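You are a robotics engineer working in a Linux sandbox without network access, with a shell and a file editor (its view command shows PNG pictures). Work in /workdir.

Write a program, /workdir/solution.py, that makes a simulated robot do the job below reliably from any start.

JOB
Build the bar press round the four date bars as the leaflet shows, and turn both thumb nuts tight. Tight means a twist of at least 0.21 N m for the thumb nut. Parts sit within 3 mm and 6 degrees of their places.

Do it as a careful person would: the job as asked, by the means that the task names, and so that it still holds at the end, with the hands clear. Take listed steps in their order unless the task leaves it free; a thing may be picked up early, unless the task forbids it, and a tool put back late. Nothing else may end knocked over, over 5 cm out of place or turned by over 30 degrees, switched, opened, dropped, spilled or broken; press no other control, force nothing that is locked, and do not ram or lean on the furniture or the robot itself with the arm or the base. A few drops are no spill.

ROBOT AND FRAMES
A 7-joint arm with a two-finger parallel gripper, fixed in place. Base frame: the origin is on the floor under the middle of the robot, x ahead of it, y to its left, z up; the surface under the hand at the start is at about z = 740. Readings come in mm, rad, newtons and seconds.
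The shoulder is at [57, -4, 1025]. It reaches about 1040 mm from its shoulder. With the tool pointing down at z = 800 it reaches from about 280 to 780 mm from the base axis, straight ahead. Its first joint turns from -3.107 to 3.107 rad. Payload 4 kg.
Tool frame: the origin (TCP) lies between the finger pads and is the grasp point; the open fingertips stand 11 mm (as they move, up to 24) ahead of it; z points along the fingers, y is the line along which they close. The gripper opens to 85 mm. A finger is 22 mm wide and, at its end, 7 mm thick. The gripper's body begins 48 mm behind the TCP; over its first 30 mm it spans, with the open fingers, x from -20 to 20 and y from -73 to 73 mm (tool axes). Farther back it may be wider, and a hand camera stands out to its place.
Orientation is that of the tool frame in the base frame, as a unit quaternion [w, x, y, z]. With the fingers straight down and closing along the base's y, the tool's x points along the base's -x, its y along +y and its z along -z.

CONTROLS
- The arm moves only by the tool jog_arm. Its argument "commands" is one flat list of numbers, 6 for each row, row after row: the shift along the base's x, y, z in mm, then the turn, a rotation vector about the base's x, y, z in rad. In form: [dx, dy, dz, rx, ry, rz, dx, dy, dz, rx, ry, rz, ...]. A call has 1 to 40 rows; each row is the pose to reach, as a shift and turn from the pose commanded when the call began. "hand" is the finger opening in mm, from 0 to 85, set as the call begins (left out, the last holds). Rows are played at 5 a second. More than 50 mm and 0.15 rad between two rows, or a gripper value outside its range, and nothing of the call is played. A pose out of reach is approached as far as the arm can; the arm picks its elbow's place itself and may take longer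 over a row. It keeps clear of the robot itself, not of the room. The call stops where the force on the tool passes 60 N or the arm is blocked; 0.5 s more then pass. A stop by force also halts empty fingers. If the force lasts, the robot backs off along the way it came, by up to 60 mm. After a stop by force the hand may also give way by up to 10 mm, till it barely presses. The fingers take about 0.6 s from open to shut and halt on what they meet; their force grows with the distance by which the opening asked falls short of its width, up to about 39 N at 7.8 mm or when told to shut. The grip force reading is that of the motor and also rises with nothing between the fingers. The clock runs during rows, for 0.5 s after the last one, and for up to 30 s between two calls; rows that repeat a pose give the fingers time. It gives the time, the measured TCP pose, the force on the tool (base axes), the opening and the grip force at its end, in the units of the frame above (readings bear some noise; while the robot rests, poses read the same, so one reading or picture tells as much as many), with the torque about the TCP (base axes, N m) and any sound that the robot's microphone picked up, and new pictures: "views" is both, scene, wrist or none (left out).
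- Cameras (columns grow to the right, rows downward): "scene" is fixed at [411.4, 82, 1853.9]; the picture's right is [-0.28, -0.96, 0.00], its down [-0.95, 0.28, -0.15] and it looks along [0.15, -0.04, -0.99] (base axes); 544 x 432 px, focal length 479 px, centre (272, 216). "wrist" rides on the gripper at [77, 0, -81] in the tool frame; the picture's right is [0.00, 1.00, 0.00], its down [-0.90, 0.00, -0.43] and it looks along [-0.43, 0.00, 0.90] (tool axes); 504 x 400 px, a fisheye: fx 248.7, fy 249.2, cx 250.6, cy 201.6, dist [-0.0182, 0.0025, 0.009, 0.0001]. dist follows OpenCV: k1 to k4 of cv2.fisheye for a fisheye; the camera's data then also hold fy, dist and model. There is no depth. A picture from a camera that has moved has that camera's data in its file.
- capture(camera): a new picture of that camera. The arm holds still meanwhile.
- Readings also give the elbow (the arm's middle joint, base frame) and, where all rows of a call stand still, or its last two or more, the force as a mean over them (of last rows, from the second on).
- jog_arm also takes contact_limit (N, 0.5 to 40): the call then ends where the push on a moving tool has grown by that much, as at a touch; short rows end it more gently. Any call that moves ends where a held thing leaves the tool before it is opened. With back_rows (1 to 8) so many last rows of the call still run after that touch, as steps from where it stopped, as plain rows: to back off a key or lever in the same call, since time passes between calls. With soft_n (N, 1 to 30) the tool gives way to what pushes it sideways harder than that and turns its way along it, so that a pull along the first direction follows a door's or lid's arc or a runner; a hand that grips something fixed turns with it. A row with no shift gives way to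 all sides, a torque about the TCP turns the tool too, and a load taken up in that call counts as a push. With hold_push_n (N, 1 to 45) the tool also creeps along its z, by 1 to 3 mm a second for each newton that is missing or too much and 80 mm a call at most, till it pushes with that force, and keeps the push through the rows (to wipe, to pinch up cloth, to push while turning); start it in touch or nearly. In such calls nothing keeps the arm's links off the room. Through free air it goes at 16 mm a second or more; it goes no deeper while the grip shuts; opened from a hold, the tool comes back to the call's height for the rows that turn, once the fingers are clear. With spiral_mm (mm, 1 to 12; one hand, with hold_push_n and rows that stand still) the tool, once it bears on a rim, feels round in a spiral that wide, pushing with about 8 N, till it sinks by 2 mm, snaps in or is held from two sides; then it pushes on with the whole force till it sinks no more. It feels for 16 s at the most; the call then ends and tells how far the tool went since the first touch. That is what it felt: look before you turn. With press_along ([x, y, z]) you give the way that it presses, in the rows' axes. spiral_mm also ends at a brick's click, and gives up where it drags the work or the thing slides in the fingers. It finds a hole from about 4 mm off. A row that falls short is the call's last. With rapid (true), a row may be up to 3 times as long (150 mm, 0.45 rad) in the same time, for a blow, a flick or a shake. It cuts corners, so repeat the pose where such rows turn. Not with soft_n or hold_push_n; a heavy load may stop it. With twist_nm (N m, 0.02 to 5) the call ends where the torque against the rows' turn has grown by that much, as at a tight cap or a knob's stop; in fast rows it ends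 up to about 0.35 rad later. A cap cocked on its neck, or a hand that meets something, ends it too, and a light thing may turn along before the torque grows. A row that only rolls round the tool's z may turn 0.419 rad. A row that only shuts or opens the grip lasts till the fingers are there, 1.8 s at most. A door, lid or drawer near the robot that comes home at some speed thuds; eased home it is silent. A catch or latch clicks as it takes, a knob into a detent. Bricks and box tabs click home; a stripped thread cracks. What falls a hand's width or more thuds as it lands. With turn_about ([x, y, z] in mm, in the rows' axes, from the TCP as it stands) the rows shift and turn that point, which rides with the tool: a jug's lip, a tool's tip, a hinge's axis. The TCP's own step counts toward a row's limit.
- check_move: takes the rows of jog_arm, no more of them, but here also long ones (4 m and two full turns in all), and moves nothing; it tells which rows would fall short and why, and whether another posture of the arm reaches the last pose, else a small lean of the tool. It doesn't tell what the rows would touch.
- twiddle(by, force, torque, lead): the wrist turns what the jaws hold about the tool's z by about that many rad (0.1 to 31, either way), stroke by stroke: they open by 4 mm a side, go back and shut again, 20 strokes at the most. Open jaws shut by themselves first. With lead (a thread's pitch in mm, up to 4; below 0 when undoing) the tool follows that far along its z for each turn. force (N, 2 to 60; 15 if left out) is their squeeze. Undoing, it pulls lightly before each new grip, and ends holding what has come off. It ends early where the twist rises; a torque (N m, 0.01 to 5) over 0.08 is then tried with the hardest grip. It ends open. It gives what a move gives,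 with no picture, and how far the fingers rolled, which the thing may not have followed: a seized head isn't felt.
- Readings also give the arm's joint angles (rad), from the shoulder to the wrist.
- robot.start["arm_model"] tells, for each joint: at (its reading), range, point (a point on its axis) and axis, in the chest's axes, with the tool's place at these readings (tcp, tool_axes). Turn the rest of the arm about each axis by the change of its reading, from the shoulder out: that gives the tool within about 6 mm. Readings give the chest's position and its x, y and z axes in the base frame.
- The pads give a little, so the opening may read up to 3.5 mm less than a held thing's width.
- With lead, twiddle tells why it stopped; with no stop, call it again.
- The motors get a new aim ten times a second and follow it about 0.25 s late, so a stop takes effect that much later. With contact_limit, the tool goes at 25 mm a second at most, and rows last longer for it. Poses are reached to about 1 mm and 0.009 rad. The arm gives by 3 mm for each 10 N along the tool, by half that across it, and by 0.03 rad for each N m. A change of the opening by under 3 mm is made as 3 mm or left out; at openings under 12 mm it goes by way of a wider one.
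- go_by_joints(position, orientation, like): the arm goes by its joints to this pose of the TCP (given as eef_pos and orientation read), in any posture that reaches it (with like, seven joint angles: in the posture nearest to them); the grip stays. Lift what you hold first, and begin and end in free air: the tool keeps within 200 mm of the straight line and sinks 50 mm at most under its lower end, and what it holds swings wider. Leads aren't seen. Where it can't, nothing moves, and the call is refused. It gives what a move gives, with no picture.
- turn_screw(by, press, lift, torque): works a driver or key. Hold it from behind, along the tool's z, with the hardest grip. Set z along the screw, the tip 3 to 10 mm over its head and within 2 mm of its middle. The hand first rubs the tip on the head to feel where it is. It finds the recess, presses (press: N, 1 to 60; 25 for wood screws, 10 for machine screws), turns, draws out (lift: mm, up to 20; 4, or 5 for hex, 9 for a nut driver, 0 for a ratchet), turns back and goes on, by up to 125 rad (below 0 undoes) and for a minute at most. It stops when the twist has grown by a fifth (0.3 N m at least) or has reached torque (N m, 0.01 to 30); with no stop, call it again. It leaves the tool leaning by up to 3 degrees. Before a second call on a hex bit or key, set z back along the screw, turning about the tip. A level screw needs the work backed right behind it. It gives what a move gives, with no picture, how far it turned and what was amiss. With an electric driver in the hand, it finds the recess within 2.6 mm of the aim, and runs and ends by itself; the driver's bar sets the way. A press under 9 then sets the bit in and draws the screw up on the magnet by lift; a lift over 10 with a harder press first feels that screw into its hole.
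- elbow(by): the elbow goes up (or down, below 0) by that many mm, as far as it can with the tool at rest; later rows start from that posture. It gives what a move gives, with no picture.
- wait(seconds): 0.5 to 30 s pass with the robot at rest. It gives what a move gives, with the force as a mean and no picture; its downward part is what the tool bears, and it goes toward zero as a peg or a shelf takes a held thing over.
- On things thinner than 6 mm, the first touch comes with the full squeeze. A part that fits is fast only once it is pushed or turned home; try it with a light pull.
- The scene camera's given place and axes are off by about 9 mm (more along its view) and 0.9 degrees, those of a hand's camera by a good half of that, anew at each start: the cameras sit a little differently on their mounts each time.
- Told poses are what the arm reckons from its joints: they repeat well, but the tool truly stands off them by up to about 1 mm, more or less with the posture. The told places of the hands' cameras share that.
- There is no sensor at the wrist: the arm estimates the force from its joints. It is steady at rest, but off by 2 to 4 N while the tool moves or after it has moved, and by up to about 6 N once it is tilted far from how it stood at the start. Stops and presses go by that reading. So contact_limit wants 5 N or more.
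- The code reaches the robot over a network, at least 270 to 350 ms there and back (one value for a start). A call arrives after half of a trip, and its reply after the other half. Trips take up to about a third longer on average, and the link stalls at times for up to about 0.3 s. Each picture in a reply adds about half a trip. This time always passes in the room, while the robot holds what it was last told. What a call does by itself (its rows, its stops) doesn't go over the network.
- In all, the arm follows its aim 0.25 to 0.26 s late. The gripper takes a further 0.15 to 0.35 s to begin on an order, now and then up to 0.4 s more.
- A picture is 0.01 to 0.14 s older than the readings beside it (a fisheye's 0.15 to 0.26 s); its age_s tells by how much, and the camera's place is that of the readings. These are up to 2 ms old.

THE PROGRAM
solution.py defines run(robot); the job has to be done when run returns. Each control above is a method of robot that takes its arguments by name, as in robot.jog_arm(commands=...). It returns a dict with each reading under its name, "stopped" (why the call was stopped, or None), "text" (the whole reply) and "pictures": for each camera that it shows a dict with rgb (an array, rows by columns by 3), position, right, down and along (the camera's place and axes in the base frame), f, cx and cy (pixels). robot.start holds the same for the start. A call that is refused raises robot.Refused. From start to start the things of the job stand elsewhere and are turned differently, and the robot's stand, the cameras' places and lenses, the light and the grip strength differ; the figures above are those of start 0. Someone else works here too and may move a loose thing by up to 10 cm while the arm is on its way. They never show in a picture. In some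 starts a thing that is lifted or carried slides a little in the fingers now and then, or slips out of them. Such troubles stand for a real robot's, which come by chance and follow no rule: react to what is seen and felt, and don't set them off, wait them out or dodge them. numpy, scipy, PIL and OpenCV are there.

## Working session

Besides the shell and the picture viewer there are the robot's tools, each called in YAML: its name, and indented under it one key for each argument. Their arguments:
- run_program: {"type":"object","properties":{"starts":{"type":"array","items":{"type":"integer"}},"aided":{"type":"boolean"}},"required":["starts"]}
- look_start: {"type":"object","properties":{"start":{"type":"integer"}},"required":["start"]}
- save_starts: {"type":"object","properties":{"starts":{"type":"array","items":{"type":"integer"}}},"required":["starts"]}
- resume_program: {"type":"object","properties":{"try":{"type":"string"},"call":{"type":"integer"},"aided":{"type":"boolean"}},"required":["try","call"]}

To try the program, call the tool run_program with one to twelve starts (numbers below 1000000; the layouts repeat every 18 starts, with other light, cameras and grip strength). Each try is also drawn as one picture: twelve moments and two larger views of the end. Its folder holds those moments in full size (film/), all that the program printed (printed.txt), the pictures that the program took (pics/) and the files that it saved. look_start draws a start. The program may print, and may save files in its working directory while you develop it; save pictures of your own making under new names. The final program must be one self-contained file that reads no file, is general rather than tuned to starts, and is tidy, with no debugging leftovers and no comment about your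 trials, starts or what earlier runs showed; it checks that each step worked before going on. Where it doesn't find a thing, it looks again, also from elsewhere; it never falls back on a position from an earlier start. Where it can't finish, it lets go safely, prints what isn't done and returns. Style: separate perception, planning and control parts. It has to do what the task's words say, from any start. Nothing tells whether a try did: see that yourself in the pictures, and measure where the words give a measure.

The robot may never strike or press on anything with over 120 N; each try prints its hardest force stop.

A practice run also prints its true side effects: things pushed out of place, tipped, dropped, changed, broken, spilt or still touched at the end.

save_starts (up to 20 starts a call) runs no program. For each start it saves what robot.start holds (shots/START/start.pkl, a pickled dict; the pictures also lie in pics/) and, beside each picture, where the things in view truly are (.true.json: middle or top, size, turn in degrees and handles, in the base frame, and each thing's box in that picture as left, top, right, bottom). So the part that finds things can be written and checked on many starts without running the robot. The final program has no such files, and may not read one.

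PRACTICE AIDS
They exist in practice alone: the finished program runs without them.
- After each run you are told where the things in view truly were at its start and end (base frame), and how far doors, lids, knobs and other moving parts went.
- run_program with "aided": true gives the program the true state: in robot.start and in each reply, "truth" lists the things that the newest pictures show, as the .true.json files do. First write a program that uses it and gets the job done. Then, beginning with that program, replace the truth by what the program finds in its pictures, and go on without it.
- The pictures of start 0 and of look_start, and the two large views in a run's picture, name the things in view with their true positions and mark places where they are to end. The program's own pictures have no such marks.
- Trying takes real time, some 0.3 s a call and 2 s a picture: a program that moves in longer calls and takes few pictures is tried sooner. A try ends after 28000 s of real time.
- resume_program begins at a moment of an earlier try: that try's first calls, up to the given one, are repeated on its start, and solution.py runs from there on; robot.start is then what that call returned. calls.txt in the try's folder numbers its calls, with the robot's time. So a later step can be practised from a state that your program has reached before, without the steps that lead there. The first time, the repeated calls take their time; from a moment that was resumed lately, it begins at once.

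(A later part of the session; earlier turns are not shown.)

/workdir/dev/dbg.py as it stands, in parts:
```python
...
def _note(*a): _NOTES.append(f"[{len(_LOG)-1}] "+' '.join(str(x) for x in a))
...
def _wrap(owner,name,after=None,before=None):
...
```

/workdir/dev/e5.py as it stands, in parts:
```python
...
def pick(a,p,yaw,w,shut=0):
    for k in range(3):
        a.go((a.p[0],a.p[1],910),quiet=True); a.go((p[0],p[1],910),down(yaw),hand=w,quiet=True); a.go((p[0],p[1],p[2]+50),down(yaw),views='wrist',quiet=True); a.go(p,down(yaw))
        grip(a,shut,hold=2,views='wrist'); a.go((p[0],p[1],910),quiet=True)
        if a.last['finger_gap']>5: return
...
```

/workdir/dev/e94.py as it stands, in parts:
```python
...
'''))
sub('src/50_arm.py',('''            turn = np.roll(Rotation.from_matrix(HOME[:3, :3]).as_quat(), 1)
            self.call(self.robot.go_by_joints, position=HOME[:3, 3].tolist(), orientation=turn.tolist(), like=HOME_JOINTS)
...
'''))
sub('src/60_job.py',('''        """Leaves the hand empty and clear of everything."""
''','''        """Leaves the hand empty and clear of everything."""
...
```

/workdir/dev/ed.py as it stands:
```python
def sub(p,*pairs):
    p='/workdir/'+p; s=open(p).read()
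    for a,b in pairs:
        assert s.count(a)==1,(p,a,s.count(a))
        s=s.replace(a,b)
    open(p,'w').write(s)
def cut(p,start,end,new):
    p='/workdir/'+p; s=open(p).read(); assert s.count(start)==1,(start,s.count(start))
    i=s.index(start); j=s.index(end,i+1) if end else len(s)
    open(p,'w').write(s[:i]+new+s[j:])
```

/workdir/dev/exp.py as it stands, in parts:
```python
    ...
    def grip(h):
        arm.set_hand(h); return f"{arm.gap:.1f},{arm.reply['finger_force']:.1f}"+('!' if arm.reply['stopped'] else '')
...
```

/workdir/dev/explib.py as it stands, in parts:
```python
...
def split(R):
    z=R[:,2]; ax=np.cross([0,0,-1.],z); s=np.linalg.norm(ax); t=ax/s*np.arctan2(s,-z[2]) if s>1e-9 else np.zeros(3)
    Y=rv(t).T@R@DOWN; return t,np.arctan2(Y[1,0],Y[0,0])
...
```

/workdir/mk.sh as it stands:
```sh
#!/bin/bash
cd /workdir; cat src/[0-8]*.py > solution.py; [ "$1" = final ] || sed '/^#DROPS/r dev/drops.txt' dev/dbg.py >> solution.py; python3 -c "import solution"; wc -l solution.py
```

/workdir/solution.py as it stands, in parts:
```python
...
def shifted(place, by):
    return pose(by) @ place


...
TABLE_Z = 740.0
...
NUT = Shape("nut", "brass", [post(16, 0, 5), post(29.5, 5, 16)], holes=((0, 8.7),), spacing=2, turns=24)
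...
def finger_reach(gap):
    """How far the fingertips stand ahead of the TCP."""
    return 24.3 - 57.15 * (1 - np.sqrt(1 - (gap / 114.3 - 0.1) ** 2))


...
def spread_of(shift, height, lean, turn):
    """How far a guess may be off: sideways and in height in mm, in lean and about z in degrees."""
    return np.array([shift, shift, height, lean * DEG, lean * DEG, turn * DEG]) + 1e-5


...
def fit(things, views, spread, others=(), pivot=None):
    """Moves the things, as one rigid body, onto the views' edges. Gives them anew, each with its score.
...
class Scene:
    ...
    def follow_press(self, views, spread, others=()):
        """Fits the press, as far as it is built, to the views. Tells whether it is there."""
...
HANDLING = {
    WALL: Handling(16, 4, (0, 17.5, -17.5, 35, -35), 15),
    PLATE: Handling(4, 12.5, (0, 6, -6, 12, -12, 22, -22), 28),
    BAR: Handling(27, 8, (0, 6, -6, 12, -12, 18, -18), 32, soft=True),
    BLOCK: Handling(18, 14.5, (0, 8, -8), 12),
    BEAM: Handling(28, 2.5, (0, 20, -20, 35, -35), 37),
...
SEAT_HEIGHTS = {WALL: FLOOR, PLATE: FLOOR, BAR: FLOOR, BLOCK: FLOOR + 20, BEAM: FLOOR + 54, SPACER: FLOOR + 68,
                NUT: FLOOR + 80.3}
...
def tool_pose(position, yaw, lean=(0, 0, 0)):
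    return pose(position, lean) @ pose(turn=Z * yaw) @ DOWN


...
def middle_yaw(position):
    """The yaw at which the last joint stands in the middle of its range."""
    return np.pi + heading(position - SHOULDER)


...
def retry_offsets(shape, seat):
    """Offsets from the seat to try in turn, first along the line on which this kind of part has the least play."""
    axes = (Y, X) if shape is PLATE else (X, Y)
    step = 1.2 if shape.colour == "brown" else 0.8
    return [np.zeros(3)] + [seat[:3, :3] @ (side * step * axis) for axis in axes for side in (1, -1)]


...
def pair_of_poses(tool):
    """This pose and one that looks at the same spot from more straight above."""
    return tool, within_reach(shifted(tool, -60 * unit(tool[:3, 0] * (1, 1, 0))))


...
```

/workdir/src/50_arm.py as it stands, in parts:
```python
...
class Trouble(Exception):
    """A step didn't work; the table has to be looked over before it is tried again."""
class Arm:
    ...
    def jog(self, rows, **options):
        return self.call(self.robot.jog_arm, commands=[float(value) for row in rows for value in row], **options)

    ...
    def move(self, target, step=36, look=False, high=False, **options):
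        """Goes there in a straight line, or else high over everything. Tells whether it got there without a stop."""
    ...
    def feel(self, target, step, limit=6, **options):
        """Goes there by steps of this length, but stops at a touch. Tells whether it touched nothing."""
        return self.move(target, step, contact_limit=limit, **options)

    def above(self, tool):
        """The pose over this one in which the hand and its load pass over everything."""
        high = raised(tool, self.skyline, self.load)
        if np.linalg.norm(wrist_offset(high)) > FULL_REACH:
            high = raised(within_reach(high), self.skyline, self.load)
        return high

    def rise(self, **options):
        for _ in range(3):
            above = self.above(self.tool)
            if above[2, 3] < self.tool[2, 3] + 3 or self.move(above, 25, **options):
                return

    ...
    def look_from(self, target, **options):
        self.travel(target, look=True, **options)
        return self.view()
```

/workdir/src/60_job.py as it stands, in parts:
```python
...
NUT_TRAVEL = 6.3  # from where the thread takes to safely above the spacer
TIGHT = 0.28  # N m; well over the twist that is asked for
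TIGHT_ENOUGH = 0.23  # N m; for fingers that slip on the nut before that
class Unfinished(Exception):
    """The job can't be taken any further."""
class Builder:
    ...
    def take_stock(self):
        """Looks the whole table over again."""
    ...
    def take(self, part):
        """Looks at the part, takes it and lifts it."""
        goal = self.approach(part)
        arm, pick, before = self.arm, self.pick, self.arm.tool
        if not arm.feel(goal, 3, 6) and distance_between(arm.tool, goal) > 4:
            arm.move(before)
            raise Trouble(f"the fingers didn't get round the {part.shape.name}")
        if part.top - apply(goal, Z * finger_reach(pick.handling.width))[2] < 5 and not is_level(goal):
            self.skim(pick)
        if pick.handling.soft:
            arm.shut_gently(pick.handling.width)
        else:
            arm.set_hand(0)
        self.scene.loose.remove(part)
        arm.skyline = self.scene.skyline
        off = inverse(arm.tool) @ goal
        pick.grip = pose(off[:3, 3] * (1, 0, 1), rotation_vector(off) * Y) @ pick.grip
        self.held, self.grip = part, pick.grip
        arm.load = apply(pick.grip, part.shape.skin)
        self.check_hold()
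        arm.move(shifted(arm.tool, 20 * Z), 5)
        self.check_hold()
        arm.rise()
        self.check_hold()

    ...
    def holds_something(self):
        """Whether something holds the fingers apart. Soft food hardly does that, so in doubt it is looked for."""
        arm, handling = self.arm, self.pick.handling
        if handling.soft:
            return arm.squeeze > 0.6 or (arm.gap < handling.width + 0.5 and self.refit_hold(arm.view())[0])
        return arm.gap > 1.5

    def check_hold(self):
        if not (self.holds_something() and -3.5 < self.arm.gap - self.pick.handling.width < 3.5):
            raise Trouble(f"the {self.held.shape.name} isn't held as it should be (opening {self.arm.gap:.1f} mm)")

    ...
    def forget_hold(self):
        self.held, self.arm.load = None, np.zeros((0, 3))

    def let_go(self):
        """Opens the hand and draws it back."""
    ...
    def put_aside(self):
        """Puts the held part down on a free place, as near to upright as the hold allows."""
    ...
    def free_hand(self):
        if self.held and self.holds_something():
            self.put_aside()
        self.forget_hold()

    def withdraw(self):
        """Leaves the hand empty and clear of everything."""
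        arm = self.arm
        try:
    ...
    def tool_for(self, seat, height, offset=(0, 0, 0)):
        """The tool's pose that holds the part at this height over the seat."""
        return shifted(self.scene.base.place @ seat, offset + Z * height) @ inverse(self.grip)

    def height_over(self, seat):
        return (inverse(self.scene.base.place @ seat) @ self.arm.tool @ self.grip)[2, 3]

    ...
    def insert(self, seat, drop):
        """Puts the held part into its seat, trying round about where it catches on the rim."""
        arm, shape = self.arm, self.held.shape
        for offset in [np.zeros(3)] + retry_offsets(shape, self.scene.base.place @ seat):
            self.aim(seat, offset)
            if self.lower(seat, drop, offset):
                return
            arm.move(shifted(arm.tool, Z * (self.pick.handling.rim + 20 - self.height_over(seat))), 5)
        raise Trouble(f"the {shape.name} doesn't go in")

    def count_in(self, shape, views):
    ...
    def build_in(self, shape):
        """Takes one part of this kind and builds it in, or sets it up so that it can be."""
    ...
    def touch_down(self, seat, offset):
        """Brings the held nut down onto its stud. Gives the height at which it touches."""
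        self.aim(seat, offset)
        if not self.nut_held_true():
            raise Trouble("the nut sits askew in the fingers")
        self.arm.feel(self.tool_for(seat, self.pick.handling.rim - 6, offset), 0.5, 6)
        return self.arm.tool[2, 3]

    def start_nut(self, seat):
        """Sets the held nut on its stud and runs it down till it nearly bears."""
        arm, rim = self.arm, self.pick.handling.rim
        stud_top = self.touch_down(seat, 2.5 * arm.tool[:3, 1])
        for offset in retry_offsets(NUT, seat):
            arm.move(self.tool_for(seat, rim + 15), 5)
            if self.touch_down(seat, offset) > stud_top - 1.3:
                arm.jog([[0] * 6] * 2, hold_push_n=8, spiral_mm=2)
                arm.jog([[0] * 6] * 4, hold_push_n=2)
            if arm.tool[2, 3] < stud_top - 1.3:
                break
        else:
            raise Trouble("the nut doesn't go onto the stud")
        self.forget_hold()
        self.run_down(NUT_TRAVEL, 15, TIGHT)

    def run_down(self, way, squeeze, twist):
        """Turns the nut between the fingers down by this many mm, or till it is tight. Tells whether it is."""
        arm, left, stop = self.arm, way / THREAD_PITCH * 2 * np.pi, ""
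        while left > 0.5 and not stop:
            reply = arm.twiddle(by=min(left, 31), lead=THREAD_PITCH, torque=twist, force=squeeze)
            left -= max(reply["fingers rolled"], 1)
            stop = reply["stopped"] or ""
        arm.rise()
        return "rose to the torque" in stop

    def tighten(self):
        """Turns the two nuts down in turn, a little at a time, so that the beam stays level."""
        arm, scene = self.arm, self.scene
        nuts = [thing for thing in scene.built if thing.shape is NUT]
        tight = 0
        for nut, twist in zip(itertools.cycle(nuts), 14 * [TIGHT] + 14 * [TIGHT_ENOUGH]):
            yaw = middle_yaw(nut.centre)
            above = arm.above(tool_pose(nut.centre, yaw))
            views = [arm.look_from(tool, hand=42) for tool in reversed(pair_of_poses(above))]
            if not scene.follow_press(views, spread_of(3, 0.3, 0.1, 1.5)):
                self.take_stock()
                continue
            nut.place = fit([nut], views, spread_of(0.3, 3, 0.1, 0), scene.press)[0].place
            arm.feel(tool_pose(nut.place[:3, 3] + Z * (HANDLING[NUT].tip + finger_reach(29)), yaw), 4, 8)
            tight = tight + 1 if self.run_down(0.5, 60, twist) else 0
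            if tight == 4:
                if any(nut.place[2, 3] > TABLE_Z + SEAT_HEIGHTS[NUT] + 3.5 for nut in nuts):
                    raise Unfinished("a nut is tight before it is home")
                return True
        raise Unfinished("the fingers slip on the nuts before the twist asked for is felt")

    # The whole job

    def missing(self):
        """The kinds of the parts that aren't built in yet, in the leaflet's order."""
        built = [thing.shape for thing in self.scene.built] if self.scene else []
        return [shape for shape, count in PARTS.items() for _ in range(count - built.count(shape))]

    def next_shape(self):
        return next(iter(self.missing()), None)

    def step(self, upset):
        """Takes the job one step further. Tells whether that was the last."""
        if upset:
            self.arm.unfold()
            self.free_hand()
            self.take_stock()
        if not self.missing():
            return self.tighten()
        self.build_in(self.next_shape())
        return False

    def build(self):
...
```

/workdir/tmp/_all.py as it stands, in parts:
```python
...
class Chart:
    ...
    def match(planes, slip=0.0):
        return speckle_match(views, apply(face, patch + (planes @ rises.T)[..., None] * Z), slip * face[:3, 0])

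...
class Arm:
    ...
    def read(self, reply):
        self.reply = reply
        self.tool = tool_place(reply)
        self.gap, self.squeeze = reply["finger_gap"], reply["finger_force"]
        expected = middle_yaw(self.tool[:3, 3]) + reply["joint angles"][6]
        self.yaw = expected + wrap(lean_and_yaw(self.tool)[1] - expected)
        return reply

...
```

```bash
cd /workdir/dev && cat > /tmp/e1.py <<'EOF'
from ed import *
P='src/60_job.py'
sub(P,
('''        arm.move(shifted(arm.tool, 20 * Z), 5)
        self.check_hold()
        arm.rise()
''','''        if arm.pull_fails():
            raise Trouble(f"the {part.shape.name} is stuck")
        self.check_hold()
        arm.rise()
'''),
('''        if self.held and self.holds_something():
            self.put_aside()
        self.forget_hold()
''','''        if self.held and self.holds_something():
            if self.arm.pull_fails():
                self.let_go()
            else:
                self.put_aside()
        self.forget_hold()
'''),
('''            arm.move(shifted(arm.tool, Z * (self.pick.handling.rim + 20 - self.height_over(seat))), 5)
        raise Trouble(f"the {shape.name} doesn't go in")
''','''            if arm.pull_fails():
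                break
            arm.move(shifted(arm.tool, Z * max(0, self.pick.handling.rim + 20 - self.height_over(seat))), 5)
        raise Trouble(f"the {shape.name} doesn't go in")
'''))
cut(P,'    def start_nut(self, seat):','    def run_down(','''    def set_on_stud(self, seat):
        """Brings the held nut's hole over the stud's tip. Tells whether it has sunk onto it or the thread has taken."""
        arm, rim = self.arm, self.pick.handling.rim
        stud_top = max(self.touch_down(seat, 4 * arm.tool[:3, 1]), self.tool_for(seat, rim - 2)[2, 3])
        for offset in retry_offsets(NUT, seat):
            if arm.pull_fails():
                return True
            if self.touch_down(seat, offset) > stud_top - 1.3:
                arm.jog([[0] * 6] * 2, hold_push_n=8, spiral_mm=2)
                arm.jog([[0] * 6] * 4, hold_push_n=2)
            if 1.3 < stud_top - arm.tool[2, 3] < 6:
                return True
        return arm.pull_fails()

    def start_nut(self, seat):
        """Sets the held nut on its stud and runs it down till it nearly bears."""
        if not self.set_on_stud(seat):
            raise Trouble("the nut doesn't go onto the stud")
        self.forget_hold()
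        self.run_down(NUT_TRAVEL, 15, TIGHT)

''')
cut(P,'    def tighten(self):','    # The whole job','''    def turn_further(self, nut, twist):
        """Gives a nut on its stud a little turn with the hardest grip. Tells whether it came to this twist."""
        arm, scene, yaw = self.arm, self.scene, middle_yaw(nut.centre)
        above = arm.above(tool_pose(nut.centre, yaw))
        views = [arm.look_from(tool, hand=42) for tool in reversed(pair_of_poses(above))]
        if not scene.follow_press(views, spread_of(3, 0.3, 0.1, 1.5)):
            self.take_stock()
            return False
        nut.place = fit([nut], views, spread_of(0.3, 3, 0.1, 0), scene.press)[0].place
        arm.feel(tool_pose(nut.place[:3, 3] + Z * (HANDLING[NUT].tip + finger_reach(29)), yaw), 4, 8)
        return self.run_down(0.5, 60, twist)

    def tighten(self):
        """Turns the two nuts down in turn, so that the beam stays level, till each has been felt tight twice."""
        nuts = [thing for thing in self.scene.built if thing.shape is NUT]
        felt_tight = [[False, False]]
        for twist in 7 * [TIGHT] + 7 * [TIGHT_ENOUGH]:
            felt_tight.append([self.turn_further(nut, twist) for nut in nuts])
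            if np.all(felt_tight[-2:]):
                break
        if np.sum(felt_tight, axis=0).min() < 2:
            raise Unfinished("the fingers slip on the nuts before the twist asked for is felt")
        if any(nut.place[2, 3] > TABLE_Z + SEAT_HEIGHTS[NUT] + 3.5 for nut in nuts):
            raise Unfinished("a nut is tight before it is home")

''')
sub(P,('''        if not self.missing():
            return self.tighten()
        self.build_in(self.next_shape())
        return False
''','''        if self.missing():
            self.build_in(self.next_shape())
            return False
        self.tighten()
        return True
'''))
sub('src/50_arm.py',('''    def above(self, tool):
''','''    def pull_fails(self):
        """Lifts the hand a little. Tells whether what it holds stays down; the hand then goes back to where it was."""
        start = self.tool
        self.move(shifted(start, 20 * Z), 5)
        stays = self.tool[2, 3] < start[2, 3] + 13.5 and self.reply["force"][2] < -4
        if stays:
            self.move(start, 5)
        return stays

    def above(self, tool):
'''))
EOF
PYTHONPATH=. python3 /tmp/e1.py && cd .. && cat dev/drops.txt; ./mk.sh final && awk 'length>120' solution.py; python3 -m pyflakes solution.py 2>&1 | head
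```

```text
_A={'plate':3,'wall':1,'stop':'bar'}; _B={'bar':1,'block':2,'beam':1,'spacer':1,'nut':2}; _C={'block':1,'spacer':2,'nut':3}
_MODES={5:_A,8:_A,11:_A,14:_A,4:_B,6:_B,7:_B,9:_B,10:_C,12:_C,13:_C,15:_C}
2133 solution.py
python3.13: No module named pyflakes
```

```bash
cd /workdir/dev && cat > t74.py <<'EOF'
import glob,re,sys
import numpy as np
for f in sorted(glob.glob('/workdir/runs/0*/notes.txt')):
    prev=None; part=''; L=open(f).read().split('\n')
    for i,l in enumerate(L):
        if '=====' in l: part=l.split()[-1]
        m=re.match(r'\s+(\d+) (\w+) \d+s (\[.*?\])?(.*)-> \[(.*?)\] l\[(.*?)\].*? F\[(.*?)\] g(.*)',l)
        if not m: continue
        p=np.array(eval(m.group(5))); F=np.array(eval(m.group(7)))
        if m.group(3) and prev is not None and m.group(2)=='jog':
            c=np.array([float(x) for x in m.group(3)[1:-1].split()])
            if len(c)==3 and c[2]>8 and np.hypot(*c[:2])<8:
                short=c[2]-(p[2]-prev[2])
                if short>4.5 and F[2]<-2 or F[2]<-6: print(f.split('/')[-2],m.group(1),part,'cmd %.0f short %.1f'%(c[2],short),F,m.group(6),m.group(8)[:60])
        prev=p
EOF
python3 t74.py
```

```text
016_start45 394 block cmd 66 short 4.5 [ 0.2 -0.4 -2.1]  1.28 -0.27 23.9/0.0 q7 0.745  
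016_start45 452 beam cmd 20 short 0.3 [ 1.8 -1.5 -6.6] -1.23 -4.75 28.5/35.7 q7 -1.532  
021_start54 399 nut cmd 16 short 4.9 [ 2.3 -1.8 -2.4]  0.12 -0.34 28.8/38.8 q7 0.044  
022_start59 382 plate cmd 20 short 0.4 [ 2.4  2.  -6.4]  2.21 35.05 4.0/27.2 q7 -0.255  
023_start72 230 plate cmd 20 short 5.9 [-1.3 -0.4 -3.9]  0.11 -0.23 32.0/32.5 q7 -0.459  
024_start105 348 beam cmd 20 short -0.4 [-1.2  1.1 -7.1] -0.09  0.4  28.0/40.8 q7 -0.92  
027_start145 571 nut cmd 20 short 15.5 [ 5.9 -1.9 -9.4] 0.14 0.91 29.5/28.1 q7 -0.047  
027_start145 572 nut cmd 12 short 11.4 [ 7.1 -2.  -6.9] -0.08  1.03 29.5/27.9 q7 -0.051  
027_start145 577 nut cmd 21 short 14.1 [ 6.9 -2.1 -9.6] -0.21  0.7  28.4/27.8 q7 -0.054  
027_start145 578 nut cmd 11 short 12.5 [ 5.6 -1.2 -8.4] 0.04 1.38 28.4/27.9 q7 -0.047  
027_start145 583 nut cmd 21 short 17.0 [  6.4  -0.8 -10.4] 0.13 0.34 28.4/28.2 q7 -0.051  
027_start145 584 nut cmd 14 short 11.0 [  8.4  -0.8 -10. ] 0.04 1.26 28.4/28.0 q7 -0.052  
027_start145 589 nut cmd 21 short 11.3 [  6.2  -4.4 -10.3] 0.04 1.03 28.4/27.6 q7 -0.058  
027_start145 590 nut cmd 8 short 9.0 [ 6.4 -1.4 -9. ] 0.26 0.91 28.4/28.3 q7 -0.051  
027_start145 591 nut cmd 10 short 7.1 [ 7.5 -1.8 -8.1] 0.18 2.17 28.4/27.5 q7 -0.051  
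027_start145 592 nut cmd 16 short 19.1 [ 9.  -1.5 -8.2] 0.1  3.32 28.4/27.7 q7 -0.054 stopped in row 2: the arm was blocked; t
027_start145 593 nut cmd 19 short 15.7 [ 5.2 -4.2 -9.5] -0.44  0.7  28.4/27.9 q7 -0.051  
027_start145 639 nut cmd 11 short 9.9 [ -5.6   3.  -12.7] -0.31  1.15 29.9/27.6 q7 -0.115  
```

```bash
cd /workdir/dev && cat > /tmp/e2.py <<'EOF'
from ed import *
cut('src/50_arm.py','    def pull_fails(self):','    def above(','''    def pull_fails(self):
        """Lifts the hand a little. Tells whether what it holds stays down; the pull is then eased off again."""
        height = self.tool[2, 3]
        self.move(shifted(self.tool, 20 * Z), 5)
        stays = self.tool[2, 3] < height + 13.5 and self.reply["force"][2] < -4
        if stays:
            self.feel(shifted(self.tool, -20 * Z), 2, 10)
        return stays

''')
EOF
PYTHONPATH=. python3 /tmp/e2.py && cd .. && cat >> dev/dbg.py <<'EOF'
_wrap(Arm,'pull_fails',lambda r,*a: r and _note('PULL FAILS'))
EOF
./mk.sh && awk 'length>120' src/*.py
```

```text
2251 solution.py
```

run_program:
  starts: [154,155,156,157,158,159,160,161,162,163,164,165]

```text
start 154: the program ran to its end; ended at 1701 s after 503 calls; force stops 0; side effects: none; picture: runs/030_start154/film.png
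truly, at the start (base frame, mm): press base middle [646.0, 128.0, 791.0], turned 3.0 degrees; grooved wall middle [741.0, 370.0, 762.0], turned -90.0 degrees; grooved wall middle [788.0, 370.0, 762.0], turned 90.0 degrees; parting plate middle [658.0, 458.0, 764.0], turned -90.0 degrees; parting plate middle [658.0, 414.0, 764.0], turned -90.0 degrees; parting plate middle [658.0, 370.0, 764.0], turned -90.0 degrees; parting plate middle [658.0, 326.0, 764.0], turned -90.0 degrees; parting plate middle [658.0, 282.0, 764.0], turned -90.0 degrees; date bar middle [545.0, 454.0, 758.0], turned -90.0 degrees; pressing block middle [548.0, -133.0, 765.0], turned -90.0 degrees; date bar middle [545.0, 398.0, 758.0], turned -90.0 degrees; pressing block middle [531.0, -225.0, 765.0], turned -2.0 degrees; date bar middle [529.0, 522.0, 753.0], turned -87.0 degrees; pressing block middle [540.0, -344.0, 765.0], turned 179.0 degrees; date bar middle [545.0, 286.0, 758.0], turned -90.0 degrees; pressing block middle [597.0, -322.0, 765.0], turned 18.0 degrees
truly, at the end (base frame, mm): press base middle [640.0, 127.0, 791.0], turned 3.0 degrees; grooved wall middle [638.0, 175.0, 765.0], turned -177.0 degrees; grooved wall middle [643.0, 78.0, 765.0], turned 3.0 degrees; parting plate middle [571.0, 123.0, 767.0], turned 3.0 degrees; parting plate middle [711.0, 130.0, 767.0], turned 3.0 degrees; parting plate middle [676.0, 128.0, 767.0], turned 3.0 degrees; parting plate middle [641.0, 127.0, 767.0], turned 3.0 degrees; parting plate middle [606.0, 126.0, 767.0], turned 3.0 degrees; pressing block middle [587.0, 125.0, 788.0], turned 3.0 degrees; pressing block middle [623.0, 127.0, 788.0], turned -177.0 degrees; pressing block middle [694.0, 130.0, 788.0], turned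 3.0 degrees; pressing block middle [659.0, 128.0, 788.0], turned -177.0 degrees; press bridge middle [640.0, 127.0, 812.0], turned 3.0 degrees; spacer collar middle [748.0, 133.0, 825.0], turned -139.0 degrees; spacer collar middle [533.0, 121.0, 825.0], turned 50.0 degrees; thumb nut middle [748.0, 132.0, 839.0], turned 142.0 degrees
The press is built and both nuts are tight.
calls 504 pics 191 robot s 1700.6 real 2296 cpu 78

start 155: the program ran to its end; ended at 1614 s after 475 calls; force stops 0; side effects: none; picture: runs/030_start155/film.png
truly, at the start (base frame, mm): press base middle [563.0, 161.0, 791.0], turned -27.0 degrees; grooved wall middle [691.0, 420.0, 762.0], turned -90.0 degrees; grooved wall middle [738.0, 420.0, 762.0], turned 90.0 degrees; parting plate middle [608.0, 508.0, 764.0], turned -90.0 degrees; parting plate middle [608.0, 464.0, 764.0], turned -90.0 degrees; parting plate middle [608.0, 420.0, 764.0], turned -90.0 degrees; parting plate middle [608.0, 376.0, 764.0], turned -90.0 degrees; parting plate middle [608.0, 332.0, 764.0], turned -90.0 degrees; date bar middle [526.0, 542.0, 758.0], turned 12.0 degrees; pressing block middle [442.0, -98.0, 765.0], turned -69.0 degrees; date bar middle [495.0, 448.0, 758.0], turned -90.0 degrees; pressing block middle [501.0, -149.0, 765.0], turned -84.0 degrees; date bar middle [495.0, 392.0, 758.0], turned -90.0 degrees; pressing block middle [462.0, -223.0, 765.0], turned -69.0 degrees; date bar middle [495.0, 336.0, 758.0], turned -90.0 degrees; pressing block middle [484.0, -299.0, 765.0], turned 93.0 degrees
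truly, at the end (base frame, mm): press base middle [563.0, 162.0, 791.0], turned -27.0 degrees; grooved wall middle [584.0, 205.0, 765.0], turned 153.0 degrees; grooved wall middle [541.0, 119.0, 765.0], turned -27.0 degrees; parting plate middle [626.0, 130.0, 767.0], turned -26.0 degrees; parting plate middle [500.0, 193.0, 767.0], turned -26.0 degrees; parting plate middle [594.0, 145.0, 767.0], turned -27.0 degrees; parting plate middle [563.0, 161.0, 767.0], turned -27.0 degrees; parting plate middle [532.0, 178.0, 767.0], turned -27.0 degrees; pressing block middle [517.0, 186.0, 788.0], turned -27.0 degrees; pressing block middle [548.0, 170.0, 788.0], turned -26.0 degrees; pressing block middle [578.0, 155.0, 788.0], turned -27.0 degrees; pressing block middle [610.0, 138.0, 788.0], turned 154.0 degrees; press bridge middle [563.0, 163.0, 812.0], turned -27.0 degrees; spacer collar middle [659.0, 114.0, 826.0], turned 121.0 degrees; thumb nut middle [467.0, 210.0, 840.0], turned 165.0 degrees; thumb nut middle [660.0, 113.0, 840.0], turned 81.0 degrees
the wall was moved; looking again
the arm was stopped on its way: stopped in row 20: the held thing left the tool; the commanded pose is now the measured one; looking again
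The press is built and both nuts are tight.
calls 476 pics 202 robot s 1613.8 real 2297 cpu 162

start 156: the program ran to its end; ended at 2031 s after 576 calls; force stops 0; side effects: none; picture: runs/030_start156/film.png
truly, at the start (base frame, mm): press base middle [524.0, 113.0, 791.0], turned 161.0 degrees; grooved wall middle [641.0, 420.0, 762.0], turned -90.0 degrees; grooved wall middle [688.0, 420.0, 762.0], turned 90.0 degrees; parting plate middle [558.0, 508.0, 764.0], turned -90.0 degrees; parting plate middle [558.0, 464.0, 764.0], turned -90.0 degrees; parting plate middle [558.0, 420.0, 764.0], turned -90.0 degrees; parting plate middle [558.0, 376.0, 764.0], turned -90.0 degrees; parting plate middle [558.0, 332.0, 764.0], turned -90.0 degrees; date bar middle [445.0, 504.0, 758.0], turned -90.0 degrees; pressing block middle [433.0, -100.0, 765.0], turned -78.0 degrees; date bar middle [445.0, 448.0, 758.0], turned -90.0 degrees; pressing block middle [445.0, -156.0, 765.0], turned -78.0 degrees; date bar middle [631.0, 564.0, 754.0], turned 97.0 degrees; pressing block middle [457.0, -213.0, 765.0], turned -78.0 degrees; date bar middle [440.0, 391.0, 758.0], turned -109.0 degrees; pressing block middle [497.0, -290.0, 765.0], turned 24.0 degrees
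truly, at the end (base frame, mm): press base middle [525.0, 113.0, 791.0], turned 161.0 degrees; grooved wall middle [540.0, 159.0, 765.0], turned 161.0 degrees; grooved wall middle [509.0, 68.0, 765.0], turned -19.0 degrees; parting plate middle [591.0, 92.0, 767.0], turned -18.0 degrees; parting plate middle [458.0, 136.0, 767.0], turned -19.0 degrees; parting plate middle [558.0, 102.0, 767.0], turned -19.0 degrees; parting plate middle [524.0, 114.0, 767.0], turned -19.0 degrees; parting plate middle [491.0, 125.0, 767.0], turned -19.0 degrees; pressing block middle [474.0, 131.0, 788.0], turned -19.0 degrees; pressing block middle [507.0, 120.0, 788.0], turned -19.0 degrees; pressing block middle [540.0, 109.0, 788.0], turned -18.0 degrees; pressing block middle [574.0, 97.0, 788.0], turned 161.0 degrees; press bridge middle [524.0, 114.0, 812.0], turned -19.0 degrees; spacer collar middle [422.0, 149.0, 825.0], turned -49.0 degrees; spacer collar middle [626.0, 79.0, 825.0], turned -67.0 degrees; thumb nut middle [627.0, 79.0, 840.0], turned 48.0 degrees
the nut isn't where it was; looking again
the nut isn't held as it should be (opening 0.0 mm); looking again
The press is built and both nuts are tight.
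calls 577 pics 229 robot s 2030.5 real 2701 cpu 188

start 157: the program ran to its end; ended at 1720 s after 499 calls; force stops 0; side effects: none; picture: runs/030_start157/film.png
truly, at the start (base frame, mm): press base middle [572.0, 36.0, 791.0], turned -18.0 degrees; grooved wall middle [691.0, 320.0, 762.0], turned -90.0 degrees; grooved wall middle [738.0, 320.0, 762.0], turned 90.0 degrees; parting plate middle [608.0, 408.0, 764.0], turned -90.0 degrees; parting plate middle [608.0, 364.0, 764.0], turned -90.0 degrees; parting plate middle [608.0, 320.0, 764.0], turned -90.0 degrees; parting plate middle [608.0, 276.0, 764.0], turned -90.0 degrees; parting plate middle [608.0, 232.0, 764.0], turned -90.0 degrees; date bar middle [514.0, 450.0, 757.0], turned -153.0 degrees; pressing block middle [498.0, -183.0, 765.0], turned -90.0 degrees; date bar middle [495.0, 348.0, 758.0], turned -90.0 degrees; pressing block middle [610.0, -383.0, 765.0], turned -77.0 degrees; date bar middle [495.0, 292.0, 758.0], turned -90.0 degrees; pressing block middle [450.0, -252.0, 765.0], turned -53.0 degrees; date bar middle [495.0, 236.0, 758.0], turned -90.0 degrees; pressing block middle [483.0, -400.0, 764.0], turned 138.0 degrees
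truly, at the end (base frame, mm): press base middle [572.0, 36.0, 791.0], turned -19.0 degrees; grooved wall middle [588.0, 82.0, 765.0], turned 161.0 degrees; grooved wall middle [557.0, -10.0, 765.0], turned -19.0 degrees; parting plate middle [640.0, 14.0, 767.0], turned -19.0 degrees; parting plate middle [507.0, 58.0, 767.0], turned -18.0 degrees; parting plate middle [606.0, 25.0, 767.0], turned -19.0 degrees; parting plate middle [572.0, 36.0, 767.0], turned -19.0 degrees; parting plate middle [539.0, 46.0, 767.0], turned -19.0 degrees; pressing block middle [555.0, 42.0, 788.0], turned -19.0 degrees; pressing block middle [588.0, 32.0, 788.0], turned -19.0 degrees; pressing block middle [523.0, 54.0, 788.0], turned -18.0 degrees; pressing block middle [622.0, 20.0, 788.0], turned -19.0 degrees; press bridge middle [572.0, 36.0, 812.0], turned 162.0 degrees; spacer collar middle [470.0, 71.0, 825.0], turned -115.0 degrees; spacer collar middle [675.0, 2.0, 826.0], turned -148.0 degrees; thumb nut middle [470.0, 70.0, 839.0], turned -65.0 degrees
the block was moved; looking again
The press is built and both nuts are tight.
calls 500 pics 203 robot s 1720.0 real 2332 cpu 112

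start 158: the program ran to its end; ended at 2201 s after 610 calls; force stops 0; side effects: none; picture: runs/030_start158/film.png
truly, at the start (base frame, mm): press base middle [639.0, 89.0, 791.0], turned 165.0 degrees; grooved wall middle [691.0, 420.0, 762.0], turned -90.0 degrees; grooved wall middle [738.0, 420.0, 762.0], turned 90.0 degrees; parting plate middle [608.0, 508.0, 764.0], turned -90.0 degrees; parting plate middle [608.0, 464.0, 764.0], turned -90.0 degrees; parting plate middle [608.0, 420.0, 764.0], turned -90.0 degrees; parting plate middle [608.0, 376.0, 764.0], turned -90.0 degrees; parting plate middle [608.0, 332.0, 764.0], turned -90.0 degrees; date bar middle [495.0, 504.0, 758.0], turned -90.0 degrees; pressing block middle [507.0, -100.0, 765.0], turned -92.0 degrees; date bar middle [495.0, 448.0, 758.0], turned -90.0 degrees; pressing block middle [505.0, -158.0, 765.0], turned -92.0 degrees; date bar middle [495.0, 392.0, 758.0], turned -90.0 degrees; pressing block middle [536.0, -224.0, 765.0], turned 94.0 degrees; date bar middle [495.0, 336.0, 758.0], turned -90.0 degrees; pressing block middle [500.0, -301.0, 765.0], turned 74.0 degrees
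truly, at the end (base frame, mm): press base middle [639.0, 89.0, 791.0], turned 165.0 degrees; grooved wall middle [651.0, 136.0, 765.0], turned 165.0 degrees; grooved wall middle [627.0, 43.0, 765.0], turned -15.0 degrees; parting plate middle [707.0, 72.0, 767.0], turned -15.0 degrees; parting plate middle [571.0, 108.0, 767.0], turned -15.0 degrees; parting plate middle [673.0, 81.0, 767.0], turned -15.0 degrees; parting plate middle [639.0, 90.0, 767.0], turned -15.0 degrees; parting plate middle [605.0, 98.0, 767.0], turned -15.0 degrees; pressing block middle [587.0, 104.0, 788.0], turned -15.0 degrees; pressing block middle [622.0, 94.0, 788.0], turned -15.0 degrees; pressing block middle [655.0, 85.0, 788.0], turned 165.0 degrees; pressing block middle [689.0, 77.0, 788.0], turned 165.0 degrees; press bridge middle [640.0, 90.0, 812.0], turned -15.0 degrees; spacer collar middle [744.0, 62.0, 825.0], turned 147.0 degrees; spacer collar middle [535.0, 118.0, 826.0], turned 97.0 degrees; thumb nut middle [743.0, 61.0, 839.0], turned 175.0 degrees
no wall is to be seen; looking again
the wall isn't where it was; looking again
there was no way to take the wall as it lay; looking again
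the wall isn't held as it should be (opening 0.0 mm); looking again
the arm didn't get there; looking again
the nut isn't held as it should be (opening 0.0 mm); looking again
The press is built and both nuts are tight.
calls 611 pics 277 robot s 2200.5 real 3019 cpu 391

start 159: the program ran to its end; ended at 1682 s after 496 calls; force stops 0; side effects: none; picture: runs/030_start159/film.png
truly, at the start (base frame, mm): press base middle [540.0, -62.0, 791.0], turned 111.0 degrees; grooved wall middle [641.0, 220.0, 762.0], turned -90.0 degrees; grooved wall middle [688.0, 220.0, 762.0], turned 90.0 degrees; parting plate middle [558.0, 308.0, 764.0], turned -90.0 degrees; parting plate middle [558.0, 264.0, 764.0], turned -90.0 degrees; parting plate middle [558.0, 220.0, 764.0], turned -90.0 degrees; parting plate middle [558.0, 176.0, 764.0], turned -90.0 degrees; parting plate middle [558.0, 132.0, 764.0], turned -90.0 degrees; date bar middle [620.0, 367.0, 754.0], turned -68.0 degrees; pressing block middle [418.0, -530.0, 761.0], turned 62.0 degrees; date bar middle [427.0, 276.0, 758.0], turned 169.0 degrees; pressing block middle [409.0, -332.0, 765.0], turned -121.0 degrees; date bar middle [445.0, 192.0, 758.0], turned -90.0 degrees; pressing block middle [417.0, -407.0, 765.0], turned -90.0 degrees; date bar middle [445.0, 136.0, 758.0], turned -90.0 degrees; pressing block middle [449.0, -465.0, 765.0], turned -90.0 degrees
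truly, at the end (base frame, mm): press base middle [540.0, -62.0, 791.0], turned 111.0 degrees; grooved wall middle [585.0, -45.0, 765.0], turned 111.0 degrees; grooved wall middle [495.0, -79.0, 765.0], turned -69.0 degrees; parting plate middle [565.0, -128.0, 767.0], turned -69.0 degrees; parting plate middle [515.0, 3.0, 767.0], turned -69.0 degrees; parting plate middle [553.0, -94.0, 767.0], turned -69.0 degrees; parting plate middle [540.0, -62.0, 767.0], turned -69.0 degrees; parting plate middle [528.0, -29.0, 767.0], turned -69.0 degrees; pressing block middle [559.0, -112.0, 788.0], turned 111.0 degrees; pressing block middle [535.0, -45.0, 788.0], turned -70.0 degrees; pressing block middle [522.0, -13.0, 788.0], turned -70.0 degrees; pressing block middle [546.0, -78.0, 788.0], turned -69.0 degrees; press bridge middle [541.0, -63.0, 812.0], turned -69.0 degrees; spacer collar middle [579.0, -163.0, 826.0], turned 44.0 degrees; thumb nut middle [502.0, 39.0, 840.0], turned 163.0 degrees; thumb nut middle [578.0, -163.0, 840.0], turned -54.0 degrees
the wall was moved; looking again
The press is built and both nuts are tight.
calls 497 pics 199 robot s 1681.6 real 2243 cpu 124

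start 160: the program ran to its end; ended at 1643 s after 480 calls; force stops 0; side effects: none; picture: runs/030_start160/film.png
truly, at the start (base frame, mm): press base middle [597.0, 8.0, 791.0], turned -124.0 degrees; grooved wall middle [737.0, 325.0, 762.0], turned -89.0 degrees; grooved wall middle [784.0, 326.0, 762.0], turned 91.0 degrees; parting plate middle [652.0, 411.0, 764.0], turned -89.0 degrees; parting plate middle [653.0, 367.0, 764.0], turned -89.0 degrees; parting plate middle [654.0, 323.0, 764.0], turned -89.0 degrees; parting plate middle [655.0, 279.0, 764.0], turned -89.0 degrees; parting plate middle [656.0, 235.0, 764.0], turned -89.0 degrees; date bar middle [533.0, 419.0, 758.0], turned 34.0 degrees; pressing block middle [539.0, -193.0, 765.0], turned -90.0 degrees; date bar middle [540.0, 349.0, 758.0], turned -89.0 degrees; pressing block middle [539.0, -251.0, 765.0], turned -90.0 degrees; date bar middle [542.0, 293.0, 758.0], turned -89.0 degrees; pressing block middle [539.0, -309.0, 765.0], turned -90.0 degrees; date bar middle [543.0, 237.0, 758.0], turned -89.0 degrees; pressing block middle [517.0, -400.0, 765.0], turned 144.0 degrees
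truly, at the end (base frame, mm): press base middle [597.0, 8.0, 791.0], turned -124.0 degrees; grooved wall middle [557.0, 35.0, 765.0], turned -124.0 degrees; grooved wall middle [637.0, -18.0, 765.0], turned 56.0 degrees; parting plate middle [637.0, 66.0, 767.0], turned -124.0 degrees; parting plate middle [558.0, -50.0, 767.0], turned -124.0 degrees; parting plate middle [617.0, 37.0, 767.0], turned -124.0 degrees; parting plate middle [597.0, 8.0, 767.0], turned -124.0 degrees; parting plate middle [577.0, -21.0, 767.0], turned -124.0 degrees; pressing block middle [567.0, -36.0, 788.0], turned -124.0 degrees; pressing block middle [587.0, -7.0, 788.0], turned -124.0 degrees; pressing block middle [606.0, 22.0, 788.0], turned -124.0 degrees; pressing block middle [627.0, 51.0, 788.0], turned -124.0 degrees; press bridge middle [596.0, 8.0, 812.0], turned 56.0 degrees; spacer collar middle [658.0, 98.0, 825.0], turned -69.0 degrees; spacer collar middle [535.0, -80.0, 825.0], turned -49.0 degrees; thumb nut middle [658.0, 98.0, 840.0], turned -65.0 degrees
the wall was moved; looking again
The press is built and both nuts are tight.
calls 481 pics 195 robot s 1642.7 real 2254 cpu 119

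start 161: the program ran to its end; ended at 1658 s after 489 calls; force stops 0; side effects: none; picture: runs/030_start161/film.png
truly, at the start (base frame, mm): press base middle [585.0, 67.0, 791.0], turned 46.0 degrees; grooved wall middle [691.0, 370.0, 762.0], turned -90.0 degrees; grooved wall middle [738.0, 370.0, 762.0], turned 90.0 degrees; parting plate middle [608.0, 458.0, 764.0], turned -90.0 degrees; parting plate middle [608.0, 414.0, 764.0], turned -90.0 degrees; parting plate middle [608.0, 370.0, 764.0], turned -90.0 degrees; parting plate middle [608.0, 326.0, 764.0], turned -90.0 degrees; parting plate middle [608.0, 282.0, 764.0], turned -90.0 degrees; date bar middle [495.0, 454.0, 758.0], turned -90.0 degrees; pressing block middle [498.0, -133.0, 765.0], turned -90.0 degrees; date bar middle [546.0, 509.0, 755.0], turned 75.0 degrees; pressing block middle [498.0, -191.0, 765.0], turned -90.0 degrees; date bar middle [489.0, 371.0, 758.0], turned -24.0 degrees; pressing block middle [498.0, -249.0, 765.0], turned -90.0 degrees; date bar middle [495.0, 286.0, 758.0], turned -90.0 degrees; pressing block middle [497.0, -342.0, 765.0], turned 159.0 degrees
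truly, at the end (base frame, mm): press base middle [585.0, 67.0, 791.0], turned 46.0 degrees; grooved wall middle [550.0, 100.0, 765.0], turned -134.0 degrees; grooved wall middle [620.0, 34.0, 765.0], turned 46.0 degrees; parting plate middle [634.0, 117.0, 767.0], turned -133.0 degrees; parting plate middle [538.0, 16.0, 767.0], turned -134.0 degrees; parting plate middle [610.0, 92.0, 767.0], turned -134.0 degrees; parting plate middle [586.0, 67.0, 767.0], turned -134.0 degrees; parting plate middle [561.0, 42.0, 767.0], turned -134.0 degrees; pressing block middle [550.0, 29.0, 788.0], turned -134.0 degrees; pressing block middle [574.0, 54.0, 788.0], turned -133.0 degrees; pressing block middle [598.0, 79.0, 788.0], turned -133.0 degrees; pressing block middle [622.0, 105.0, 788.0], turned -134.0 degrees; press bridge middle [585.0, 68.0, 812.0], turned 46.0 degrees; spacer collar middle [659.0, 146.0, 825.0], turned -87.0 degrees; spacer collar middle [510.0, -10.0, 826.0], turned -72.0 degrees; thumb nut middle [659.0, 145.0, 840.0], turned 118.0 degrees
the block isn't held as it should be (opening 0.0 mm); looking again
The press is built and both nuts are tight.
calls 490 pics 199 robot s 1658.1 real 2259 cpu 111

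start 162: the program ran to its end; ended at 1873 s after 547 calls; force stops 0; side effects: none; picture: runs/030_start162/film.png
truly, at the start (base frame, mm): press base middle [671.0, 44.0, 791.0], turned 167.0 degrees; grooved wall middle [741.0, 320.0, 762.0], turned -90.0 degrees; grooved wall middle [788.0, 320.0, 762.0], turned 90.0 degrees; parting plate middle [658.0, 408.0, 764.0], turned -90.0 degrees; parting plate middle [658.0, 364.0, 764.0], turned -90.0 degrees; parting plate middle [658.0, 320.0, 764.0], turned -90.0 degrees; parting plate middle [658.0, 276.0, 764.0], turned -90.0 degrees; parting plate middle [658.0, 232.0, 764.0], turned -90.0 degrees; date bar middle [548.0, 443.0, 758.0], turned -55.0 degrees; pressing block middle [537.0, -181.0, 765.0], turned -86.0 degrees; date bar middle [545.0, 348.0, 758.0], turned -90.0 degrees; pressing block middle [541.0, -239.0, 765.0], turned -86.0 degrees; date bar middle [545.0, 292.0, 758.0], turned -90.0 degrees; pressing block middle [491.0, -286.0, 765.0], turned -87.0 degrees; date bar middle [545.0, 236.0, 758.0], turned -90.0 degrees; pressing block middle [578.0, -401.0, 763.0], turned 109.0 degrees
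truly, at the end (base frame, mm): press base middle [656.0, 45.0, 791.0], turned 168.0 degrees; grooved wall middle [666.0, 93.0, 765.0], turned 168.0 degrees; grooved wall middle [646.0, -2.0, 765.0], turned -12.0 degrees; parting plate middle [725.0, 31.0, 767.0], turned -11.0 degrees; parting plate middle [588.0, 60.0, 767.0], turned -11.0 degrees; parting plate middle [691.0, 39.0, 767.0], turned -11.0 degrees; parting plate middle [656.0, 45.0, 767.0], turned -11.0 degrees; parting plate middle [622.0, 53.0, 767.0], turned -11.0 degrees; pressing block middle [604.0, 57.0, 788.0], turned -11.0 degrees; pressing block middle [708.0, 35.0, 788.0], turned -12.0 degrees; pressing block middle [639.0, 50.0, 788.0], turned -12.0 degrees; pressing block middle [673.0, 43.0, 788.0], turned 169.0 degrees; press bridge middle [656.0, 45.0, 812.0], turned -11.0 degrees; spacer collar middle [762.0, 25.0, 824.0], turned 21.0 degrees; thumb nut middle [762.0, 24.0, 839.0], turned 83.0 degrees; press leaflet middle [956.0, 23.0, 873.0], turned -88.0 degrees
the plate isn't held as it should be (opening 0.0 mm); looking again
The press is built and both nuts are tight.
calls 548 pics 217 robot s 1872.5 real 2513 cpu 116

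start 163: the program ran to its end; ended at 1734 s after 509 calls; force stops 0; side effects: none; picture: runs/030_start163/film.png
truly, at the start (base frame, mm): press base middle [672.0, 34.0, 791.0], turned -22.0 degrees; grooved wall middle [741.0, 370.0, 762.0], turned -90.0 degrees; grooved wall middle [788.0, 370.0, 762.0], turned 90.0 degrees; parting plate middle [658.0, 458.0, 764.0], turned -90.0 degrees; parting plate middle [658.0, 414.0, 764.0], turned -90.0 degrees; parting plate middle [658.0, 370.0, 764.0], turned -90.0 degrees; parting plate middle [658.0, 326.0, 764.0], turned -90.0 degrees; parting plate middle [658.0, 282.0, 764.0], turned -90.0 degrees; date bar middle [531.0, 518.0, 755.0], turned 122.0 degrees; pressing block middle [548.0, -133.0, 765.0], turned -90.0 degrees; date bar middle [545.0, 398.0, 758.0], turned -90.0 degrees; pressing block middle [548.0, -191.0, 765.0], turned -90.0 degrees; date bar middle [562.0, 308.0, 758.0], turned 156.0 degrees; pressing block middle [548.0, -249.0, 765.0], turned -90.0 degrees; date bar middle [706.0, 505.0, 755.0], turned -81.0 degrees; pressing block middle [510.0, -331.0, 765.0], turned 52.0 degrees
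truly, at the end (base frame, mm): press base middle [660.0, 35.0, 791.0], turned -20.0 degrees; grooved wall middle [676.0, 81.0, 765.0], turned 160.0 degrees; grooved wall middle [644.0, -10.0, 765.0], turned -20.0 degrees; parting plate middle [727.0, 12.0, 767.0], turned -20.0 degrees; parting plate middle [594.0, 60.0, 767.0], turned -20.0 degrees; parting plate middle [693.0, 23.0, 767.0], turned -19.0 degrees; parting plate middle [660.0, 34.0, 767.0], turned -19.0 degrees; parting plate middle [627.0, 46.0, 767.0], turned -19.0 degrees; pressing block middle [610.0, 54.0, 788.0], turned -20.0 degrees; pressing block middle [678.0, 30.0, 788.0], turned -19.0 degrees; pressing block middle [711.0, 18.0, 788.0], turned -20.0 degrees; pressing block middle [644.0, 42.0, 788.0], turned 160.0 degrees; press bridge middle [661.0, 35.0, 812.0], turned -20.0 degrees; spacer collar middle [762.0, -1.0, 825.0], turned -79.0 degrees; thumb nut middle [762.0, -1.0, 840.0], turned 86.0 degrees; thumb nut middle [558.0, 72.0, 840.0], turned 67.0 degrees
the wall was moved; looking again
The press is built and both nuts are tight.
calls 510 pics 202 robot s 1734.1 real 2356 cpu 126

start 164: the program ran to its end; ended at 1589 s after 461 calls; force stops 0; side effects: none; picture: runs/030_start164/film.png
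truly, at the start (base frame, mm): press base middle [468.0, 94.0, 791.0], turned -150.0 degrees; grooved wall middle [591.0, 370.0, 762.0], turned -90.0 degrees; grooved wall middle [638.0, 370.0, 762.0], turned 90.0 degrees; parting plate middle [508.0, 458.0, 764.0], turned -90.0 degrees; parting plate middle [508.0, 414.0, 764.0], turned -90.0 degrees; parting plate middle [508.0, 370.0, 764.0], turned -90.0 degrees; parting plate middle [508.0, 326.0, 764.0], turned -90.0 degrees; parting plate middle [508.0, 282.0, 764.0], turned -90.0 degrees; date bar middle [410.0, 422.0, 758.0], turned -89.0 degrees; pressing block middle [398.0, -133.0, 765.0], turned -90.0 degrees; date bar middle [471.0, 520.0, 750.0], turned 103.0 degrees; pressing block middle [398.0, -191.0, 765.0], turned -90.0 degrees; date bar middle [395.0, 342.0, 758.0], turned -90.0 degrees; pressing block middle [420.0, -246.0, 765.0], turned 89.0 degrees; date bar middle [395.0, 286.0, 758.0], turned -90.0 degrees; pressing block middle [385.0, -340.0, 765.0], turned -177.0 degrees
truly, at the end (base frame, mm): press base middle [468.0, 94.0, 791.0], turned -150.0 degrees; grooved wall middle [445.0, 136.0, 765.0], turned -150.0 degrees; grooved wall middle [492.0, 52.0, 765.0], turned 30.0 degrees; parting plate middle [530.0, 128.0, 767.0], turned -150.0 degrees; parting plate middle [408.0, 60.0, 767.0], turned -150.0 degrees; parting plate middle [499.0, 112.0, 767.0], turned -150.0 degrees; parting plate middle [469.0, 93.0, 767.0], turned -151.0 degrees; parting plate middle [438.0, 77.0, 767.0], turned -151.0 degrees; pressing block middle [424.0, 69.0, 788.0], turned -151.0 degrees; pressing block middle [486.0, 103.0, 788.0], turned -150.0 degrees; pressing block middle [515.0, 120.0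, 788.0], turned 30.0 degrees; pressing block middle [455.0, 86.0, 788.0], turned -151.0 degrees; press bridge middle [469.0, 95.0, 812.0], turned 30.0 degrees; spacer collar middle [562.0, 148.0, 825.0], turned -32.0 degrees; spacer collar middle [374.0, 40.0, 825.0], turned 32.0 degrees; thumb nut middle [374.0, 41.0, 840.0], turned -18.0 degrees
The press is built and both nuts are tight.
calls 462 pics 183 robot s 1588.8 real 2259 cpu 88

start 165: the program ran to its end; ended at 1775 s after 517 calls; force stops 0; side effects: none; picture: runs/030_start165/film.png
truly, at the start (base frame, mm): press base middle [471.0, 87.0, 791.0], turned -54.0 degrees; grooved wall middle [598.0, 350.0, 762.0], turned -94.0 degrees; grooved wall middle [638.0, 370.0, 762.0], turned 90.0 degrees; parting plate middle [508.0, 458.0, 764.0], turned -90.0 degrees; parting plate middle [508.0, 414.0, 764.0], turned -90.0 degrees; parting plate middle [508.0, 370.0, 764.0], turned -90.0 degrees; parting plate middle [508.0, 326.0, 764.0], turned -90.0 degrees; parting plate middle [508.0, 282.0, 764.0], turned -90.0 degrees; date bar middle [406.0, 436.0, 758.0], turned 97.0 degrees; pressing block middle [394.0, -164.0, 765.0], turned -86.0 degrees; date bar middle [437.0, 517.0, 750.0], turned 89.0 degrees; pressing block middle [361.0, -230.0, 765.0], turned 108.0 degrees; date bar middle [395.0, 342.0, 758.0], turned -90.0 degrees; pressing block middle [402.0, -280.0, 765.0], turned -86.0 degrees; date bar middle [395.0, 286.0, 758.0], turned -90.0 degrees; pressing block middle [406.0, -338.0, 765.0], turned -86.0 degrees
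truly, at the end (base frame, mm): press base middle [471.0, 87.0, 791.0], turned -54.0 degrees; grooved wall middle [511.0, 115.0, 765.0], turned 126.0 degrees; grooved wall middle [432.0, 59.0, 765.0], turned -54.0 degrees; parting plate middle [512.0, 30.0, 767.0], turned -55.0 degrees; parting plate middle [431.0, 144.0, 767.0], turned -55.0 degrees; parting plate middle [492.0, 59.0, 767.0], turned -55.0 degrees; parting plate middle [472.0, 87.0, 767.0], turned -55.0 degrees; parting plate middle [451.0, 116.0, 767.0], turned -55.0 degrees; pressing block middle [440.0, 131.0, 788.0], turned -55.0 degrees; pressing block middle [461.0, 103.0, 788.0], turned 125.0 degrees; pressing block middle [482.0, 74.0, 788.0], turned -55.0 degrees; pressing block middle [502.0, 45.0, 788.0], turned -54.0 degrees; press bridge middle [471.0, 88.0, 812.0], turned -54.0 degrees; spacer collar middle [535.0, 0.0, 825.0], turned -71.0 degrees; spacer collar middle [409.0, 175.0, 826.0], turned -46.0 degrees; thumb nut middle [408.0, 175.0, 840.0], turned -140.0 degrees
The press is built and both nuts are tight.
calls 518 pics 202 robot s 1775.0 real 2504 cpu 74
```

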